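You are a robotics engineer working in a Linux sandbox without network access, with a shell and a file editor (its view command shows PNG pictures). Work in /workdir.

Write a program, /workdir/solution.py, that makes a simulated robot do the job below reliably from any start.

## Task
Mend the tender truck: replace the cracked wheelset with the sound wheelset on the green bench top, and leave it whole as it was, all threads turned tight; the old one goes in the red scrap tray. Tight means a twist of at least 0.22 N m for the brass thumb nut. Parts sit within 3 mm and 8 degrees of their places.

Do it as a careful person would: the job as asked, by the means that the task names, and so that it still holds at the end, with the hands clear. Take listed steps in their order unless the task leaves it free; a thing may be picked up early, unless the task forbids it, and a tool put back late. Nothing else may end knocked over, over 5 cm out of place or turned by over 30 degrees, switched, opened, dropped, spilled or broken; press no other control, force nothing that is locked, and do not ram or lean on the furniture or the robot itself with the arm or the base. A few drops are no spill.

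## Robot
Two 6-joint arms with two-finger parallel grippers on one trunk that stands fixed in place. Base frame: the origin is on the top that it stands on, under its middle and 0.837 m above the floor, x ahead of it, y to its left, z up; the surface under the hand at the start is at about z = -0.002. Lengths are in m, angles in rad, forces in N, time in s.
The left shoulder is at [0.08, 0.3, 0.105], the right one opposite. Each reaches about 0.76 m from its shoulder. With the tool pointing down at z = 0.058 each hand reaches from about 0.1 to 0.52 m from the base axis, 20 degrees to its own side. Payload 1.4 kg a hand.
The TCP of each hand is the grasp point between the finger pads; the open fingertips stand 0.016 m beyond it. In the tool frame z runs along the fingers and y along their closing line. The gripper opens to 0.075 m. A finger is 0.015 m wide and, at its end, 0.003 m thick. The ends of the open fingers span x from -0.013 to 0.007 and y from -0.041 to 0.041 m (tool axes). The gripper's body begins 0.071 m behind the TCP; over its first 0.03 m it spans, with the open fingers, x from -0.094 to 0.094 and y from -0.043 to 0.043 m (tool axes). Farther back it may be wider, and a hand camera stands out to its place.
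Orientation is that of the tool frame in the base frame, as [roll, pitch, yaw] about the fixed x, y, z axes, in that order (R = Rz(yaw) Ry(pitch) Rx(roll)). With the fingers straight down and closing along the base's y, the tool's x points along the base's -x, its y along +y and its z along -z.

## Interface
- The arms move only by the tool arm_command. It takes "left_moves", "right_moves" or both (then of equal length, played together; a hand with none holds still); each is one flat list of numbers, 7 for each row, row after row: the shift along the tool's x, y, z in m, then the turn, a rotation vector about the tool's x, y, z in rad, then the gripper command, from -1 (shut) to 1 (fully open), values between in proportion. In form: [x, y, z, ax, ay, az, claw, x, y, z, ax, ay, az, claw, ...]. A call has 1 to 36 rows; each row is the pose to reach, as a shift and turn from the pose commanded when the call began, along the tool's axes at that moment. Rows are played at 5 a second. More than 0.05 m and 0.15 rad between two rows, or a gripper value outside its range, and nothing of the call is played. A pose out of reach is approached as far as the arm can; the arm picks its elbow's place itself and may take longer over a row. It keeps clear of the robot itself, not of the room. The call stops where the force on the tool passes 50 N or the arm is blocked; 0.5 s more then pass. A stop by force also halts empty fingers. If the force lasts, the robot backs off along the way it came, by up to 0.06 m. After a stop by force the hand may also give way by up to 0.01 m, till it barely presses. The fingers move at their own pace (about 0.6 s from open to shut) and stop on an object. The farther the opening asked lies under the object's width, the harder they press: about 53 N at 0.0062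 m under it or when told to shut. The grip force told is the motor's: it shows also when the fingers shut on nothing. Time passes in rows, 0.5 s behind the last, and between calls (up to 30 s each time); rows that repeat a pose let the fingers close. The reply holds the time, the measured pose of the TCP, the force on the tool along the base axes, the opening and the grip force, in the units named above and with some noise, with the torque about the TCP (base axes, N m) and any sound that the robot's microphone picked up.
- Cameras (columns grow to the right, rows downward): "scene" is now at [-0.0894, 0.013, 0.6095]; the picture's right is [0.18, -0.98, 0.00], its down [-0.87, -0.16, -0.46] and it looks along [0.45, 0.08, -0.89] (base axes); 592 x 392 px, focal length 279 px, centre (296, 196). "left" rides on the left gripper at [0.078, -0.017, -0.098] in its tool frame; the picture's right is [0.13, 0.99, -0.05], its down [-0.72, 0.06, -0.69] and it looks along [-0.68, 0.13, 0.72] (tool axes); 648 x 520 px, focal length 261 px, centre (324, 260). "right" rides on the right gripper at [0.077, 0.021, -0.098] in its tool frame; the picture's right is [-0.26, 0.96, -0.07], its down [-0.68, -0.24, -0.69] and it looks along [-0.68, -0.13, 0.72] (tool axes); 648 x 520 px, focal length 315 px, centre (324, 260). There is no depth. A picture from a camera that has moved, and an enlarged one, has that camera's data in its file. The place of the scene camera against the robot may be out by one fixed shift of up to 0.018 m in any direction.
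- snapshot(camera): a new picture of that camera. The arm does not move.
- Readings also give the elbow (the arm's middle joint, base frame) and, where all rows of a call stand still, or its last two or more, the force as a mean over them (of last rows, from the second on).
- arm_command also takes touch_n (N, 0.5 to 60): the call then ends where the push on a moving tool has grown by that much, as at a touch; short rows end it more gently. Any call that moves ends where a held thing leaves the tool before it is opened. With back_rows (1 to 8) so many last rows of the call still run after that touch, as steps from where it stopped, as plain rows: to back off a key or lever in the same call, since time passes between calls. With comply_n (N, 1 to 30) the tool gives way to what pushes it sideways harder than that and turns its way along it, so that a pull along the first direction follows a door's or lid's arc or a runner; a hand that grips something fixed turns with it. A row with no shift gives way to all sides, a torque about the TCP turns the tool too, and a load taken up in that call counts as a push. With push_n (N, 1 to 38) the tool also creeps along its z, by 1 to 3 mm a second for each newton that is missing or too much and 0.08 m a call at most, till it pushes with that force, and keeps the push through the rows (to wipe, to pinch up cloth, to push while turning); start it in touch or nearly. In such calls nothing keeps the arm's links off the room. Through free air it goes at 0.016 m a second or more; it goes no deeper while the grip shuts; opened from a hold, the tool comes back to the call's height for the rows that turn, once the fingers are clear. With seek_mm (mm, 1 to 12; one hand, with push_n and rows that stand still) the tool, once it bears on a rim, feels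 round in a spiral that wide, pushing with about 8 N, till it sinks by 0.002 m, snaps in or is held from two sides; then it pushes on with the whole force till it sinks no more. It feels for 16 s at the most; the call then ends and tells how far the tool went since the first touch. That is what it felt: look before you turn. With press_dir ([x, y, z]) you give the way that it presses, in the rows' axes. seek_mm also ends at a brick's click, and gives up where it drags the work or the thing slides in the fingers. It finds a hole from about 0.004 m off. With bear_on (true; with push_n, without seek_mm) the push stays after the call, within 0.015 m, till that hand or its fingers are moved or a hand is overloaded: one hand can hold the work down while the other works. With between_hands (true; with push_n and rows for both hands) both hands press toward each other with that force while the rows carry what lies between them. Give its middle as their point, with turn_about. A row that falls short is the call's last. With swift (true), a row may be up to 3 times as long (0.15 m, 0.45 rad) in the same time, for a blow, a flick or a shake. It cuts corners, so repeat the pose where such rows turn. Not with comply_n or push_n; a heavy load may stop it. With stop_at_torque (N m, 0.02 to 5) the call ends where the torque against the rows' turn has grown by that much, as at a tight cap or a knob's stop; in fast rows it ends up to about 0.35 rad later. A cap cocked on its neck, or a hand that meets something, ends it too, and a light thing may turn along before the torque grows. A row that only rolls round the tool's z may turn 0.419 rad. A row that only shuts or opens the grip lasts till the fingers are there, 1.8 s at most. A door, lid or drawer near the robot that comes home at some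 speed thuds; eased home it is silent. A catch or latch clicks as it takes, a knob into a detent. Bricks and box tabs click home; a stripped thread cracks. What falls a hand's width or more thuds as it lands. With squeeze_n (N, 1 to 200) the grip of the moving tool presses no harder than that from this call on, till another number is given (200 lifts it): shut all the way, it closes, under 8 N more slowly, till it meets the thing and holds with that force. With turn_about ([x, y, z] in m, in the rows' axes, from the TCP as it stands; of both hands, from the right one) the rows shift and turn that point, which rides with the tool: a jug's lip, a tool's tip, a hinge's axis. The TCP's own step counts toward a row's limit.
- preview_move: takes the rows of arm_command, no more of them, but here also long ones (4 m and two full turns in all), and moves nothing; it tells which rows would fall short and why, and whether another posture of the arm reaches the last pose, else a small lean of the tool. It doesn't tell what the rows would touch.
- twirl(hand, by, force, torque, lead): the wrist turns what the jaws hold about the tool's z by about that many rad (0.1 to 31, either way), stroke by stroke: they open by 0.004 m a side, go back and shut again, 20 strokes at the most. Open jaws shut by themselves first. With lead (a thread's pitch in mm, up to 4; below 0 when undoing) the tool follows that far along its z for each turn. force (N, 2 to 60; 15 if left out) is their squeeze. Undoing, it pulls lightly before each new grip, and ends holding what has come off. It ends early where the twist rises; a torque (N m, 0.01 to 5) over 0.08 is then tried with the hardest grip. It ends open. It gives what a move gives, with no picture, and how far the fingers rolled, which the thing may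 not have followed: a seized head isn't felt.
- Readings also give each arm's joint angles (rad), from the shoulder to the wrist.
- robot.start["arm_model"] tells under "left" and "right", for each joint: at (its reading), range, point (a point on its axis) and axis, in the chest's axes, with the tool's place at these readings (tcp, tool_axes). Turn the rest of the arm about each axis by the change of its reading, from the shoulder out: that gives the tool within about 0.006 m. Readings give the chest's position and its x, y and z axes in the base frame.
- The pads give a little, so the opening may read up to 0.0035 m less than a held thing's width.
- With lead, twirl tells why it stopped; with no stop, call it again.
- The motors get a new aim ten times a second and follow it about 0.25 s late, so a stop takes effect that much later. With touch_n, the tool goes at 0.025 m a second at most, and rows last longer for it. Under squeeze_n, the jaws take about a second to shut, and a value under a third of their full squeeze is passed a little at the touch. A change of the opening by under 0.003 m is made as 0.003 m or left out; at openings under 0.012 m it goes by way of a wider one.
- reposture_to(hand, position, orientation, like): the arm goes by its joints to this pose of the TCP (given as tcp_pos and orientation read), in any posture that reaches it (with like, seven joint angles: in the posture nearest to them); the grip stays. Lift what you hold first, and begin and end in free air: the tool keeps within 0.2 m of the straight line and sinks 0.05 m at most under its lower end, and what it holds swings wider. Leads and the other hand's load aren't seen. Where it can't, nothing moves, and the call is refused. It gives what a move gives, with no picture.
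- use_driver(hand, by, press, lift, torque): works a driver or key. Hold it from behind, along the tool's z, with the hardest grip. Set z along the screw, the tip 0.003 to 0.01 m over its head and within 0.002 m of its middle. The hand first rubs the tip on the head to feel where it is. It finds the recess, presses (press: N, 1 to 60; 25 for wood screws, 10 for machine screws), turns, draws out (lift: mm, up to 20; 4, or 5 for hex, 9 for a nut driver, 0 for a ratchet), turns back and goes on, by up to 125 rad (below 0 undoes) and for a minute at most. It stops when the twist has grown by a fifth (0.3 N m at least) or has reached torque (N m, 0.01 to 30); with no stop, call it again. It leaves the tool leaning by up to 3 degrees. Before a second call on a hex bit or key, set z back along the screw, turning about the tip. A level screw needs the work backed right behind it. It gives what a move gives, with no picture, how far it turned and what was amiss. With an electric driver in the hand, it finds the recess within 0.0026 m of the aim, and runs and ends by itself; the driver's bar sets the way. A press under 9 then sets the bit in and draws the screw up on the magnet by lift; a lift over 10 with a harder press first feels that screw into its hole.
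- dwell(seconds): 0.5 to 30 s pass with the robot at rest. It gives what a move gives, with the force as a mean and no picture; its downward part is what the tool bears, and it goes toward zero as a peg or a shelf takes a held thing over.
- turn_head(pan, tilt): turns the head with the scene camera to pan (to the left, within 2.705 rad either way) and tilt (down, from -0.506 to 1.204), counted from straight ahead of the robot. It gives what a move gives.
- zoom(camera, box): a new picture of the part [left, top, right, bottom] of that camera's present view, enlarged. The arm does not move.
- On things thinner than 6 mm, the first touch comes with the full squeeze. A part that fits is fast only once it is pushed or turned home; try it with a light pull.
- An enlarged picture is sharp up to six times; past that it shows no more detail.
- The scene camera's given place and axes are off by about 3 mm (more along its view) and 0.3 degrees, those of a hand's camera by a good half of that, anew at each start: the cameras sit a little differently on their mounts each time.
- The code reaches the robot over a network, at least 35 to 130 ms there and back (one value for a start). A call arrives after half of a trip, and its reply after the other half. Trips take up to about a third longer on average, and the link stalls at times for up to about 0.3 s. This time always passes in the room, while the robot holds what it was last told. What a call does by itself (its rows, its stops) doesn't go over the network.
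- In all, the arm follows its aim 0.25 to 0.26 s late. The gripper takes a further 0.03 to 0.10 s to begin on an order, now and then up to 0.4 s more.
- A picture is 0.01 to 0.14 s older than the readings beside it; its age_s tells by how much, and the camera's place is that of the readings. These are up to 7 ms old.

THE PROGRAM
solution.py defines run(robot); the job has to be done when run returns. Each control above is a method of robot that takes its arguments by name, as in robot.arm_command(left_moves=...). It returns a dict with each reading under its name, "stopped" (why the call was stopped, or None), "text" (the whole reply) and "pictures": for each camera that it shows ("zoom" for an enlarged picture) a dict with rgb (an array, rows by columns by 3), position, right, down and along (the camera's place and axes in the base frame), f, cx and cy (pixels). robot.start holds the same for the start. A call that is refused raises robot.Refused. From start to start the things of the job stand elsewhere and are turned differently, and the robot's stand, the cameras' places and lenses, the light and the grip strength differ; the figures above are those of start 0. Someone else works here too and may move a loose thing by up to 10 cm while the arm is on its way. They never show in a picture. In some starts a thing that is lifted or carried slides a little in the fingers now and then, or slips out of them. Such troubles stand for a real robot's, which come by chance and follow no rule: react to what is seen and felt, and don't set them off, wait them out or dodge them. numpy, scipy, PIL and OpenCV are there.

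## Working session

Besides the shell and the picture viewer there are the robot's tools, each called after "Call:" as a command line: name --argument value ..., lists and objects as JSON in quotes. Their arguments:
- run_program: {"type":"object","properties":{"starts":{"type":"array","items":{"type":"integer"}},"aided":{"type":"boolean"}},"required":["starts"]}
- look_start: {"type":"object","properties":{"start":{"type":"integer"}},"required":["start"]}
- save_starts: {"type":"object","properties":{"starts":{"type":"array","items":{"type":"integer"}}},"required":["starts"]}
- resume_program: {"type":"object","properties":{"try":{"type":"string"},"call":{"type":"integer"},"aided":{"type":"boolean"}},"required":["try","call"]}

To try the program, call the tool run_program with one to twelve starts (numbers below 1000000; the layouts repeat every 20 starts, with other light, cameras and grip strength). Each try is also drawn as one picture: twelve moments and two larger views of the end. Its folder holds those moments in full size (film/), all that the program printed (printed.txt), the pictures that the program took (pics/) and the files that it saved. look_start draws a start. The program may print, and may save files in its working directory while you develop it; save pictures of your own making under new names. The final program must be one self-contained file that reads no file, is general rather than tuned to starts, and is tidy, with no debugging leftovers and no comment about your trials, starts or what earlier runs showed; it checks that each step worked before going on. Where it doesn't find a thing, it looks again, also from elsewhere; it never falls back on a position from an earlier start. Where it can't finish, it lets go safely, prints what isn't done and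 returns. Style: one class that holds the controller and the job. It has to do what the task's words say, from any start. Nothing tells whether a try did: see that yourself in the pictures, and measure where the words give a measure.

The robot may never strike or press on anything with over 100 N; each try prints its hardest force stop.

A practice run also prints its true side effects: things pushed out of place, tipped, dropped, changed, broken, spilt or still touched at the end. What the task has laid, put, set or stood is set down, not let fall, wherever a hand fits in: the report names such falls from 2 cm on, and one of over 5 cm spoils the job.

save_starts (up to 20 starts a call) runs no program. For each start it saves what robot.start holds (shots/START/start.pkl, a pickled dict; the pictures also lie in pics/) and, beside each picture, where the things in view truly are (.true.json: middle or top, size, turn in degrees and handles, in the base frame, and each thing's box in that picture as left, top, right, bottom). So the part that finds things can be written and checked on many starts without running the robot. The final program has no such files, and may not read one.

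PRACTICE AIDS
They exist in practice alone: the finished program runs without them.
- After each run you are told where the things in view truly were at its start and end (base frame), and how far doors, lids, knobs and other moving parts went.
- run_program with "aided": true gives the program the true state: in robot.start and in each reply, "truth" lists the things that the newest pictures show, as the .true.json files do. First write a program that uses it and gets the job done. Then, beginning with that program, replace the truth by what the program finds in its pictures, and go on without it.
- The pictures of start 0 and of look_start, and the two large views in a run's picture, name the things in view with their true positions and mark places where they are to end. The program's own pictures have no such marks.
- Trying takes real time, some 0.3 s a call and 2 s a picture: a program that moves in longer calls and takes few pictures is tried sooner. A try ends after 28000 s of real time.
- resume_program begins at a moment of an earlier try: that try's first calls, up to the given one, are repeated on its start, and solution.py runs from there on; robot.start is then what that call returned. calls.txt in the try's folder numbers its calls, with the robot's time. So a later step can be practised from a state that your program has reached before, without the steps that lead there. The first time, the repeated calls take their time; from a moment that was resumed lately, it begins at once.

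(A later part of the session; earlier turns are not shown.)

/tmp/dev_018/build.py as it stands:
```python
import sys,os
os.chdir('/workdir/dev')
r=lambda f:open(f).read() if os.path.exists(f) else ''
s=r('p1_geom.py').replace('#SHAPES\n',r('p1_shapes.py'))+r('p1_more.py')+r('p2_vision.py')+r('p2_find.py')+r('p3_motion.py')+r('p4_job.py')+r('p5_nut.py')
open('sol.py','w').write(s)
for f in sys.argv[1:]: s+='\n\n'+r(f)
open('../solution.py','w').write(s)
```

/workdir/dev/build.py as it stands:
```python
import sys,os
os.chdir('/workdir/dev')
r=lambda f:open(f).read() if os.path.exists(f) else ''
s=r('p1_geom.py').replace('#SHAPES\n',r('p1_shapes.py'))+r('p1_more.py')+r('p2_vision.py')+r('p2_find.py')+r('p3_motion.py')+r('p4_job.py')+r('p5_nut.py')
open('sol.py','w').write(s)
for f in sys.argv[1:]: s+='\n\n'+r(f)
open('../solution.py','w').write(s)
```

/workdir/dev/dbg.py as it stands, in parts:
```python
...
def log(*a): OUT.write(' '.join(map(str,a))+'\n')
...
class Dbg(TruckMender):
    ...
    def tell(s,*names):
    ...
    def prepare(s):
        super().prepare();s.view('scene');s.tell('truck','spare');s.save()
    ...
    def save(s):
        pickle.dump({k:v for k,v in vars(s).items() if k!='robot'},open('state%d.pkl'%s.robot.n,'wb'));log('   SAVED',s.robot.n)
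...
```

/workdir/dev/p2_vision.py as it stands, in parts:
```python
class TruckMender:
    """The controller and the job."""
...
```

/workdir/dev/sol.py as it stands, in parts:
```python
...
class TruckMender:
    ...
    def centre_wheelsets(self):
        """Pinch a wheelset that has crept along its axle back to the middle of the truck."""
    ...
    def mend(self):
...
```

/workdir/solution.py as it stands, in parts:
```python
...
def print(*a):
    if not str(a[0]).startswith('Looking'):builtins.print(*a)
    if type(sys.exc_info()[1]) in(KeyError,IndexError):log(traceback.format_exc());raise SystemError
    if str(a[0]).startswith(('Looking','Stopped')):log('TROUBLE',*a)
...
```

```bash
cd /workdir/dev; python3 build.py; cmp final041.py ../solution.py && echo restored
cat > /tmp/seq.py <<'E'
import sys
def load(d):
    out=[];t0=0
    for l in open('/workdir/runs/%s/calls.txt'%d):
        w=l.split();n,t,k=int(w[0]),float(w[1]),w[3]
        out.append((n,t,t-t0,k));t0=t
    return out
for d in sys.argv[1:]:
    L=load(d);s='';prev=None;cnt=0;acc=0
    print(d, {k:round(sum(x[2] for x in L if x[3]==k)) for k in set(x[3] for x in L)}, {k:sum(1 for x in L if x[3]==k) for k in set(x[3] for x in L)})
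    i=0
    while i<len(L):
        n,t,dt,k=L[i]
        if k=='preview_move':
            j=i
            while j<len(L) and L[j][3]==k:j+=1
            s+='\n[%d %.0fs P%d] '%(n,t,j-i);i=j;continue
        s+= ('%.1f '%dt if k=='arm_command' else 'z' if k=='zoom' else 's ' if k=='snapshot' else 'H ')
        i+=1
    print(s)
E
python3 /tmp/seq.py 041_start1004 042_start1004
```

```text
restored
041_start1004 {'turn_head': 1, 'arm_command': 770, 'zoom': 17, 'preview_move': 48, 'snapshot': 20} {'turn_head': 1, 'arm_command': 282, 'zoom': 128, 'preview_move': 356, 'snapshot': 135}
3.0 2.2 s s H s s zzs zs s z9.5 zs 7.3 5.2 zs 6.5 5.4 zs 2.0 zs 3.6 zs 3.2 0.8 2.4 3.5 zs 3.4 zs 3.3 zs 3.0 0.8 2.4 2.4 zs 3.1 0.9 2.4 2.4 zs 3.2 0.8 2.5 2.5 zs 3.2 0.8 2.4 2.4 zs 3.3 zs 3.0 0.8 2.4 2.4 zs 3.2 0.8 2.4 2.4 zs 3.4 0.8 2.4 2.4 zs 3.1 1.0 2.4 2.4 zs 3.1 0.9 2.4 2.4 zs 3.3 0.8 2.4 2.4 zs 3.3 zs 3.0 1.0 2.5 2.4 zs 3.1 0.8 2.5 2.4 zs 3.1 0.9 2.5 2.4 zs 3.2 0.8 2.5 2.5 zs 3.2 0.9 2.4 2.4 zs 3.3 0.8 2.4 2.5 zs 3.4 0.9 2.6 2.4 zs 3.3 0.8 2.6 2.4 zs 3.4 0.8 2.4 2.4 zs 7.0 s 
[166 256s P103] 5.3 zs 2.3 zs 4.0 zs 2.4 1.2 zs 2.3 zs 5.7 zs 1.1 0.8 1.1 0.9 0.8 1.0 1.6 zs 8.2 0.8 s 
[300 312s P32] 5.5 zs 2.7 zs 3.9 zs 2.9 1.2 zs 3.3 zs 4.5 zs 1.3 0.9 0.8 0.8 0.8 1.1 1.6 zs 6.8 s zs 
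[364 357s P26] 7.4 zs 2.2 zs 3.6 zs 3.4 zs 1.9 1.2 zs 2.4 zs 6.4 zs s s 1.3 0.8 0.8 0.8 0.8 1.1 1.1 1.6 zs 5.7 s 
[426 406s P19] 4.5 zs 2.0 zs 3.3 zs 3.1 zs 1.6 1.6 zs 4.1 zs 2.1 zs 2.0 zs 3.5 zs 3.5 zs 3.6 zs 2.9 zs 2.4 zs 1.8 1.0 1.7 zs 5.9 s 
[492 463s P65] 6.3 zs 1.5 zs 3.1 zs 2.8 zs 1.8 2.4 zs 3.7 zs 3.6 zs 3.5 zs 3.5 zs 2.9 zs 2.6 zs 2.4 zs 1.9 1.0 1.7 zs 6.7 s 
[601 526s P88] 8.3 zs 1.3 zs 3.0 zs 2.8 zs 1.3 1.4 zs 4.7 zs 6.1 zs 3.5 zs 3.5 zs 3.0 zs 2.0 1.0 1.6 zs 6.5 5.3 zs 2.4 zs 3.9 zs 3.4 0.8 2.4 2.4 zs 3.7 1.1 2.4 2.4 zs 4.1 0.8 2.5 2.4 zs 4.2 0.9 2.4 2.4 zs 3.4 0.8 2.4 2.4 zs 3.7 0.8 2.4 2.5 zs 3.5 0.8 2.4 2.4 zs 3.8 0.9 2.4 2.4 zs 4.0 0.8 2.5 2.4 zs 3.2 0.9 2.5 2.4 zs 3.6 0.8 2.4 2.5 zs 4.1 0.9 2.4 2.5 zs 3.4 0.8 2.4 2.5 zs 7.0 0.8 2.4 2.5 zs 6.9 0.8 2.4 2.4 zs 7.4 0.8 2.5 2.4 zs 7.7 0.8 2.4 2.4 zs 2.8 0.9 1.4 2.4 zs 3.7 zs 3.6 zs 7.3 0.8 1.4 2.4 zs 6.8 
[856 816s P23] 5.6 zs 4.4 zs 5.4 zs 4.9 zs 4.2 1.0 1.6 zs 8.1 s zzzzz
042_start1004 {'turn_head': 2, 'arm_command': 678, 'zoom': 15, 'preview_move': 44, 'snapshot': 19} {'turn_head': 1, 'arm_command': 258, 'zoom': 110, 'preview_move': 326, 'snapshot': 118}
3.0 2.2 s s H s s zzs zs s z9.7 zs 7.5 5.2 zs s 5.5 5.4 zs 2.3 zs 3.7 zs 3.3 0.8 2.4 2.5 zs 3.6 0.8 2.4 2.5 zs 3.2 0.9 2.4 2.4 zs 3.3 0.9 2.4 2.4 zs 3.3 0.8 2.4 2.5 zs 3.4 0.8 2.4 2.4 zs 3.3 0.9 2.4 2.4 zs 3.5 0.8 2.4 2.4 zs 3.3 1.0 2.4 2.4 zs 3.3 0.8 2.4 2.5 zs 3.3 0.8 2.4 2.5 zs 3.3 0.8 2.4 2.4 zs 3.3 0.8 2.5 2.4 zs 3.5 0.8 2.5 2.4 zs 3.3 0.8 2.4 2.4 zs 3.4 0.8 2.4 2.4 zs 3.5 0.8 2.5 2.4 zs 3.5 0.8 2.4 2.5 zs 3.6 0.8 2.4 2.4 zs 3.5 0.8 2.4 2.5 zs 6.9 s 
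[155 245s P103] 5.3 zs 2.3 zs 3.9 zs 2.2 1.2 zs 2.1 zs 5.5 zs 1.1 0.9 0.8 0.8 0.8 1.0 1.6 zs 8.2 0.8 s 
[289 300s P32] 5.4 zs 2.4 zs 3.9 zs 2.6 1.2 zs 3.1 zs 4.5 zs 1.2 0.8 0.8 0.8 0.8 0.8 1.1 1.6 zs 6.7 s zs 
[354 344s P26] 7.5 zs 2.2 zs 3.6 zs 3.4 zs 1.8 1.2 zs 2.4 zs 6.5 zs s s 1.3 0.8 0.8 0.8 0.9 1.0 1.6 zs 5.7 s 
[415 392s P20] 4.5 zs 1.9 zs 3.2 zs 1.6 1.7 zs 3.9 zs 2.2 zs 1.8 zs 3.5 zs 2.9 zs 2.3 zs 1.8 1.1 1.6 zs 5.8 s 
[473 437s P63] 6.2 zs 1.5 zs 3.0 zs 2.0 2.4 zs 3.9 zs 3.7 zs 3.3 zs 2.7 zs 2.3 zs 2.4 zs 1.8 1.0 1.6 zs 6.7 s 
[574 494s P82] 8.1 zs 1.4 zs 2.9 zs 1.3 1.5 zs 4.7 zs 3.8 zs 3.4 zs 2.8 zs 1.8 1.0 1.6 zs 6.2 5.3 zs 2.1 zs 3.6 zs 3.6 0.8 2.4 2.4 zs 3.1 0.8 2.4 2.5 zs 3.2 0.8 2.4 2.4 zs 3.4 zs 3.3 0.8 2.4 2.4 zs 3.5 1.0 2.4 2.4 zs 3.5 0.8 2.4 2.4 zs 3.2 0.9 2.5 2.4 zs 3.1 1.0 2.4 2.4 zs 3.5 0.8 2.5 2.4 zs 3.1 0.8 2.4 2.4 zs 3.2 0.8 2.6 2.5 zs 3.2 0.8 2.4 2.4 zs 6.8 0.8 2.4 2.4 zs 6.7 0.8 2.4 2.4 zs 6.6 0.8 2.4 2.5 zs 6.6 0.8 2.4 2.5 zs 7.5 0.8 2.4 2.4 zs 7.6 0.8 1.4 2.5 zs 6.5 s zzzzz
```

```bash
cd /workdir/dev; sleep 2; python3 /tmp/seq.py 041_start1011 042_start1011 041_start1000
```

```text
041_start1011 {'turn_head': 1, 'preview_move': 47, 'zoom': 16, 'arm_command': 699, 'snapshot': 38} {'turn_head': 1, 'preview_move': 343, 'zoom': 122, 'arm_command': 248, 'snapshot': 128}
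3.0 3.1 s s H s s zzs zs s z9.7 zs 7.1 5.3 zs 6.5 5.5 zs 2.2 zs 3.6 zs 3.1 0.9 2.4 2.4 zs 3.2 0.9 2.5 2.5 zs 3.3 0.9 2.4 2.4 zs 3.2 1.0 2.4 2.4 zs 3.2 0.9 2.4 2.4 zs 3.3 0.8 2.4 2.4 zs 3.2 0.8 2.4 2.4 zs 3.2 0.8 2.6 2.4 zs 3.3 0.8 2.4 2.5 zs 3.2 0.9 2.4 2.4 zs 3.1 0.9 2.4 2.4 zs 3.4 zs 3.1 0.8 2.4 2.5 zs 3.4 zs 3.0 0.8 2.6 2.4 zs 3.1 0.8 2.5 2.4 zs 3.2 0.9 2.7 2.5 zs 3.5 zs 3.2 0.8 2.2 2.4 zs 3.2 0.8 2.5 2.4 zs 3.4 zs 6.8 s 
[148 229s P106] 5.5 zs 2.2 zs 3.7 zs 2.1 1.2 zs 2.0 zs 5.1 1.0 7.4 zzs s zs 
[279 295s P33] 5.5 zs 2.4 zs 3.8 zs 2.7 1.2 zs 3.2 zs 4.7 zs 1.3 0.8 0.8 0.9 0.8 0.8 1.1 1.6 zs 6.2 s zs 
[345 340s P27] 7.3 zs 2.2 zs 3.8 zs 3.5 zs 3.4 zs 1.9 1.2 zs 2.4 zs 6.6 zs s s 1.3 0.8 0.9 0.8 0.8 0.8 1.1 1.7 zs 5.4 s 
[411 393s P14] 4.6 zs 1.9 zs 3.4 zs 1.7 1.6 zs 4.1 zs 2.2 zs 1.9 zs 3.7 zs 2.9 zs 2.4 zs 1.9 1.0 1.6 zs 5.8 s 
[463 438s P57] 5.7 zs 1.5 zs 3.0 zs 2.9 zs 1.9 2.4 zs 4.0 zs 3.5 zs 3.5 zs 2.9 zs 2.7 zs 2.6 zs 1.9 1.4 1.7 zs 6.7 s 
[561 497s P83] 7.3 zs 1.4 zs 3.1 zs 1.4 1.4 zs 4.0 zs 5.1 zs 3.6 zs 3.6 zs 3.0 zs 1.9 1.0 1.6 zs 6.6 5.3 zs 2.3 zs 3.8 zs 3.5 zs 3.6 0.9 2.5 2.4 zs 4.2 0.8 2.4 2.5 zs 4.3 0.8 2.4 2.4 zs 3.6 zs 3.8 0.8 2.4 2.5 zs 3.6 zs 3.6 0.9 2.5 2.5 zs 3.7 0.8 2.5 2.4 zs 3.7 0.8 2.4 2.5 zs 4.3 0.8 2.5 2.4 zs 4.1 0.8 2.4 2.5 zs 3.5 0.9 2.6 2.5 zs 3.7 zs 6.8 0.9 2.4 2.4 zs 3.5 zs 6.7 0.8 2.4 2.5 zs 7.0 0.8 2.4 2.5 zs 5.2 0.8 1.9 2.4 zs 8.0 0.9 1.4 2.4 zs 6.7 
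[793 754s P23] 5.5 zs 2.2 zs 5.5 zs 5.1 zs 5.3 zs 4.7 1.0 1.6 zs 8.9 s zzzzz
042_start1011 {'turn_head': 2, 'preview_move': 44, 'zoom': 15, 'arm_command': 658, 'snapshot': 19} {'turn_head': 1, 'preview_move': 324, 'zoom': 114, 'arm_command': 244, 'snapshot': 122}
3.0 3.1 s s H s s zzs zs s z9.8 zs 7.3 5.2 zs s 5.5 5.4 zs 2.3 zs 3.6 zs 3.4 0.8 2.5 2.4 zs 3.7 zs 3.2 0.8 2.5 2.4 zs 3.4 0.8 2.5 2.4 zs 3.3 0.8 2.5 2.4 zs 3.3 1.2 2.5 2.4 zs 3.2 0.8 2.5 2.4 zs 3.4 0.9 2.2 2.4 zs 3.4 1.0 2.5 2.5 zs 3.5 0.8 2.4 2.5 zs 3.4 0.8 2.4 2.4 zs 3.3 0.8 2.4 2.5 zs 3.3 0.8 2.5 2.4 zs 3.4 0.8 2.7 2.4 zs 3.2 0.9 2.5 2.4 zs 3.6 zs 3.2 0.8 2.5 2.4 zs 3.7 zs 3.6 0.8 2.5 2.4 zs 3.5 0.9 2.4 2.4 zs 7.0 s 
[146 231s P106] 5.3 zs 2.3 zs 3.8 zs 3.6 zs 2.0 1.2 zs 2.2 zs 5.2 zs 1.1 0.8 0.8 0.9 0.8 1.0 1.6 zs 7.8 s 
[285 288s P33] 5.5 zs 2.4 zs 3.7 zs 2.7 1.2 zs 3.2 zs 4.4 zs 1.3 0.8 0.9 0.9 0.9 0.9 1.0 1.6 zs 6.2 s zs 
[351 332s P27] 7.3 zs 2.1 zs 3.6 zs 3.4 zs 1.8 1.3 zs 2.4 zs 6.7 zs s s 1.3 0.8 0.8 0.9 0.8 0.8 1.1 1.6 zs 5.7 s 
[414 381s P14] 4.7 zs 1.9 zs 3.3 zs 1.7 1.6 zs 4.1 zs 2.2 zs 1.8 zs 3.4 zs 3.4 zs 3.5 zs 2.9 zs 2.3 zs 1.9 1.0 1.6 zs 5.8 s 
[472 434s P62] 5.9 zs 1.5 zs 3.1 zs 2.8 zs 1.8 2.4 zs 3.7 zs 3.5 zs 3.4 zs 2.7 zs 2.4 zs 2.2 zs 1.8 1.0 1.6 zs 6.4 s 
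[575 491s P82] 7.5 zs 1.3 zs 2.9 zs 1.3 1.4 zs 4.1 zs 4.9 zs 3.4 zs 2.8 zs 1.7 1.0 1.6 zs 6.3 5.3 zs 2.1 zs 3.6 zs 3.9 0.8 2.6 2.4 zs 3.7 0.8 2.4 2.4 zs 3.7 0.8 2.6 2.4 zs 3.9 0.8 2.4 2.4 zs 4.0 0.8 2.2 2.4 zs 3.5 0.9 2.4 2.4 zs 3.5 0.8 2.4 2.4 zs 3.3 zs 3.4 0.8 2.5 2.5 zs 3.5 0.8 2.4 2.5 zs 3.3 zs 4.3 0.9 2.4 2.5 zs 7.0 0.9 2.6 2.4 zs 7.4 0.8 2.4 2.5 zs 3.2 zs 6.6 0.8 2.5 2.4 zs 5.3 0.8 1.8 2.5 zs 8.6 0.8 1.5 2.4 zs 3.3 zs 6.4 s zzzzz
041_start1000 {'turn_head': 1, 'preview_move': 52, 'zoom': 18, 'arm_command': 747, 'snapshot': 62} {'turn_head': 1, 'preview_move': 349, 'zoom': 126, 'arm_command': 266, 'snapshot': 132}
3.0 3.1 s s H s s zzs zs s z8.5 zs 6.6 6.1 zs 7.1 5.6 zs 2.1 zs 3.5 zs 3.1 0.9 2.4 2.5 zs 3.2 1.2 2.4 2.4 zs 3.2 0.8 2.5 2.4 zs 3.1 0.9 2.4 2.5 zs 3.1 0.9 2.6 2.4 zs 3.1 0.8 2.6 2.4 zs 3.2 0.8 2.5 2.5 zs 3.1 0.9 2.4 2.5 zs 3.2 0.8 2.4 2.5 zs 3.1 0.8 2.4 2.5 zs 3.3 0.8 2.4 2.5 zs 3.3 0.9 2.4 2.4 zs 3.1 0.8 2.5 2.4 zs 3.1 0.9 2.4 2.5 zs 3.1 0.9 2.6 2.5 zs 3.2 0.8 2.5 2.4 zs 3.2 0.9 2.5 2.4 zs 3.3 0.8 2.6 2.4 zs 3.6 0.9 2.4 2.4 zs 3.3 0.8 2.5 2.4 zs 3.5 zs 6.8 s 
[157 248s P94] 5.4 zs 2.3 zs 3.9 zs 2.1 1.3 zs 2.4 zs 5.0 1.0 6.9 zzs s zs 
[276 315s P31] 5.9 zs 2.3 zs 3.9 zs 2.7 1.3 zs 3.5 zs 4.7 zs 1.4 0.8 0.8 0.9 0.8 1.0 1.7 zs 6.0 s zs 
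[339 360s P21] 6.5 zs 2.1 zs 3.8 zs 1.9 1.3 zs 2.4 zs 7.2 zs s s 1.3 1.1 0.8 0.8 0.9 1.0 1.8 zs 4.1 s 
[392 403s P25] 6.1 zs 1.7 zs 3.2 zs 3.1 zs 2.0 1.8 zs 4.5 zs 2.1 zs 2.0 zs 3.6 zs 3.6 zs 3.1 zs 2.2 1.1 1.6 zs 6.7 s 
[458 459s P60] 5.5 zs 1.6 zs 3.1 zs 2.0 2.5 zs 3.9 zs 3.6 zs 3.6 zs 3.4 zs 2.8 zs 2.7 zs 2.7 zs 1.9 1.0 1.6 zs 6.9 s 
[559 520s P50] 7.2 zs 1.3 zs 2.9 zs 2.7 zs 1.3 1.4 zs 2.0 1.2 6.8 zzs s zs 
[634 577s P48] 7.1 zs 1.3 zs 2.9 zs 2.7 zs 1.3 1.5 zs 6.3 zs 3.5 zs 2.9 zs 1.9 1.0 1.7 zs 6.7 5.6 zs 2.3 zs 3.8 zs 4.6 0.8 2.4 2.5 zs 3.2 0.9 2.4 2.4 zs 4.3 0.8 2.4 2.5 zs 4.1 0.8 2.4 2.5 zs 3.8 0.9 2.4 2.4 zs 4.5 0.8 2.5 2.4 zs 4.3 0.8 2.4 2.5 zs 3.6 zs 4.2 0.8 2.5 2.4 zs 4.4 0.8 2.4 2.5 zs 3.6 zs 4.3 0.8 2.5 2.4 zs 4.2 0.8 2.4 2.5 zs 4.4 0.9 2.4 2.4 zs 4.7 0.8 2.4 2.5 zs 7.2 0.9 2.4 2.4 zs 3.7 zs 7.1 0.8 2.4 2.5 zs 7.5 0.8 2.4 2.6 zs 9.6 0.8 1.6 2.4 zs 7.0 
[834 846s P20] 5.4 zs 2.2 zs 5.5 zs 5.2 1.1 1.6 zs 8.3 s zzzzz
```

```bash
cd /workdir; sed -n '18,48p;845,905p' runs/041_start1004/calls.txt | grep -v preview | tr '\n' ';'; cat > solution.py <<'E'
def run(robot):
    print([l for l in robot.start["text"].split("\n") if not l.startswith(("left_", "chest", "head"))], robot.start["stopped"])
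E
```

```text
18 26.7 s arm_command;19 31.9 s arm_command;20 32.0 s zoom;21 32.2 s snapshot;22 38.7 s arm_command;23 44.1 s arm_command;24 44.2 s zoom;25 44.4 s snapshot;26 46.4 s arm_command;27 46.5 s zoom;28 46.6 s snapshot;29 50.2 s arm_command;30 50.3 s zoom;31 50.5 s snapshot;32 53.7 s arm_command;33 54.5 s arm_command;34 56.9 s arm_command;35 60.4 s arm_command;36 60.5 s zoom;37 60.6 s snapshot;38 64.0 s arm_command;39 64.2 s zoom;40 64.3 s snapshot;41 67.6 s arm_command;42 67.7 s zoom;43 67.9 s snapshot;44 70.9 s arm_command;45 71.7 s arm_command;46 74.1 s arm_command;47 76.5 s arm_command;48 76.6 s zoom;845 792.6 s snapshot;846 796.2 s arm_command;847 796.4 s zoom;848 796.5 s snapshot;849 803.8 s arm_command;850 804.6 s arm_command;851 806.0 s arm_command;852 808.4 s arm_command;853 808.5 s zoom;854 808.7 s snapshot;855 815.5 s arm_command;879 824.3 s arm_command;880 824.4 s zoom;881 824.6 s snapshot;882 829.0 s arm_command;883 829.2 s zoom;884 829.3 s snapshot;885 834.7 s arm_command;886 834.8 s zoom;887 835.0 s snapshot;888 839.9 s arm_command;889 840.0 s zoom;890 840.1 s snapshot;891 844.3 s arm_command;892 845.3 s arm_command;893 846.9 s arm_command;894 847.0 s zoom;895 847.2 s snapshot;896 855.3 s arm_command;897 855.4 s snapshot;898 855.5 s zoom;899 856.1 s zoom;900 856.4 s zoom;901 856.6 s zoom;902 857.0 s zoom;
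```

Call:
resume_program --try "041_start1004" --call 32

```text
start 1004: the program ran to its end; ended at 54 s after 0 calls; force stops 0; side effects: tt nut is still touched; tt nut was turned back after it was tightened; picture: runs/043_start1004/film.png
truly, at the start (base frame, m): sound wheelset middle [0.253, 0.028, 0.047], turned -89.0 degrees; sound wheelset middle [0.219, -0.216, 0.025], turned 72.0 degrees; maple keeper plate middle [0.254, -0.026, 0.056], turned -89.0 degrees; brass thumb nut middle [0.254, -0.026, 0.068], turned -89.0 degrees; cracked wheelset middle [0.255, -0.079, 0.047], turned -89.0 degrees; red scrap tray top [0.234, 0.202, 0.0], turned -79.0 degrees; round smokebox front middle [0.296, -0.343, 0.018], turned -64.0 degrees; notched wheelset holder middle [0.219, -0.216, 0.013], turned -108.0 degrees; red scrap tray middle [0.234, 0.202, 0.008], turned -79.0 degrees; long dowel-hole holder middle [0.187, -0.488, 0.005], turned -70.0 degrees; tender truck leaflet middle [0.464, -0.092, 0.12], turned -90.0 degrees; walnut tender truck middle [0.254, -0.026, 0.038], turned -89.0 degrees; banded locomotive boiler middle [0.331, -0.614, 0.049], turned -96.0 degrees; locomotive boiler leaflet middle [0.542, -0.632, 0.12], turned -89.0 degrees
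truly, at the end (base frame, m): sound wheelset middle [0.253, 0.028, 0.047], turned -89.0 degrees; sound wheelset middle [0.219, -0.216, 0.025], turned 72.0 degrees; maple keeper plate middle [0.254, -0.026, 0.056], turned -89.0 degrees; brass thumb nut middle [0.254, -0.026, 0.069], turned 47.0 degrees; cracked wheelset middle [0.256, -0.079, 0.047], turned -89.0 degrees; red scrap tray top [0.234, 0.202, 0.0], turned -79.0 degrees; walnut tender truck middle [0.254, -0.026, 0.038], turned -89.0 degrees; notched wheelset holder middle [0.219, -0.216, 0.013], turned -108.0 degrees; tender truck leaflet middle [0.464, -0.092, 0.12], turned -90.0 degrees; red scrap tray middle [0.234, 0.202, 0.008], turned -79.0 degrees; round smokebox front middle [0.296, -0.343, 0.018], turned -64.0 degrees; brass bell middle [0.161, -0.417, 0.022], turned -70.0 degrees
['time: 53.7', 'right_tcp_pos: [0.2622, -0.0374, 0.0826]', 'right_orientation: [3.089, -0.037, -1.002]', 'right_ft_force: [3.4, 1.9, 3.3]', 'right_ft_torque: [0.23, 0.09, -0.07]', 'right_finger_gap: 0.0239', 'right_gripper_force: 51.8', 'right_joint angles: [1.038, 0.361, 0.0, 1.573, 1.271, 1.58, -1.1]', 'right_elbow: [0.118, -0.2018, 0.3519]', "right joints allow a turn about the tool's z of: [3.316, -0.873]"] None
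```

```bash
cd /workdir/dev; cat > xe.py <<'E'
Dbg.DRAW=False
def _prepare(s):
    TruckMender.prepare(s);s.tell('truck','spare');s.save()
Dbg.prepare=_prepare
def _centre(s):
    log('STEP centre');s.tell('spare','sound');TruckMender.centre_wheelsets(s);s.tell('spare','sound')
Dbg.centre_wheelsets=_centre
def trial(m): m.mend()
E
python3 build.py dbg.py xe.py; tail -3 ../solution.py
```

```text
    log('STEP centre');s.tell('spare','sound');TruckMender.centre_wheelsets(s);s.tell('spare','sound')
Dbg.centre_wheelsets=_centre
def trial(m): m.mend()
```

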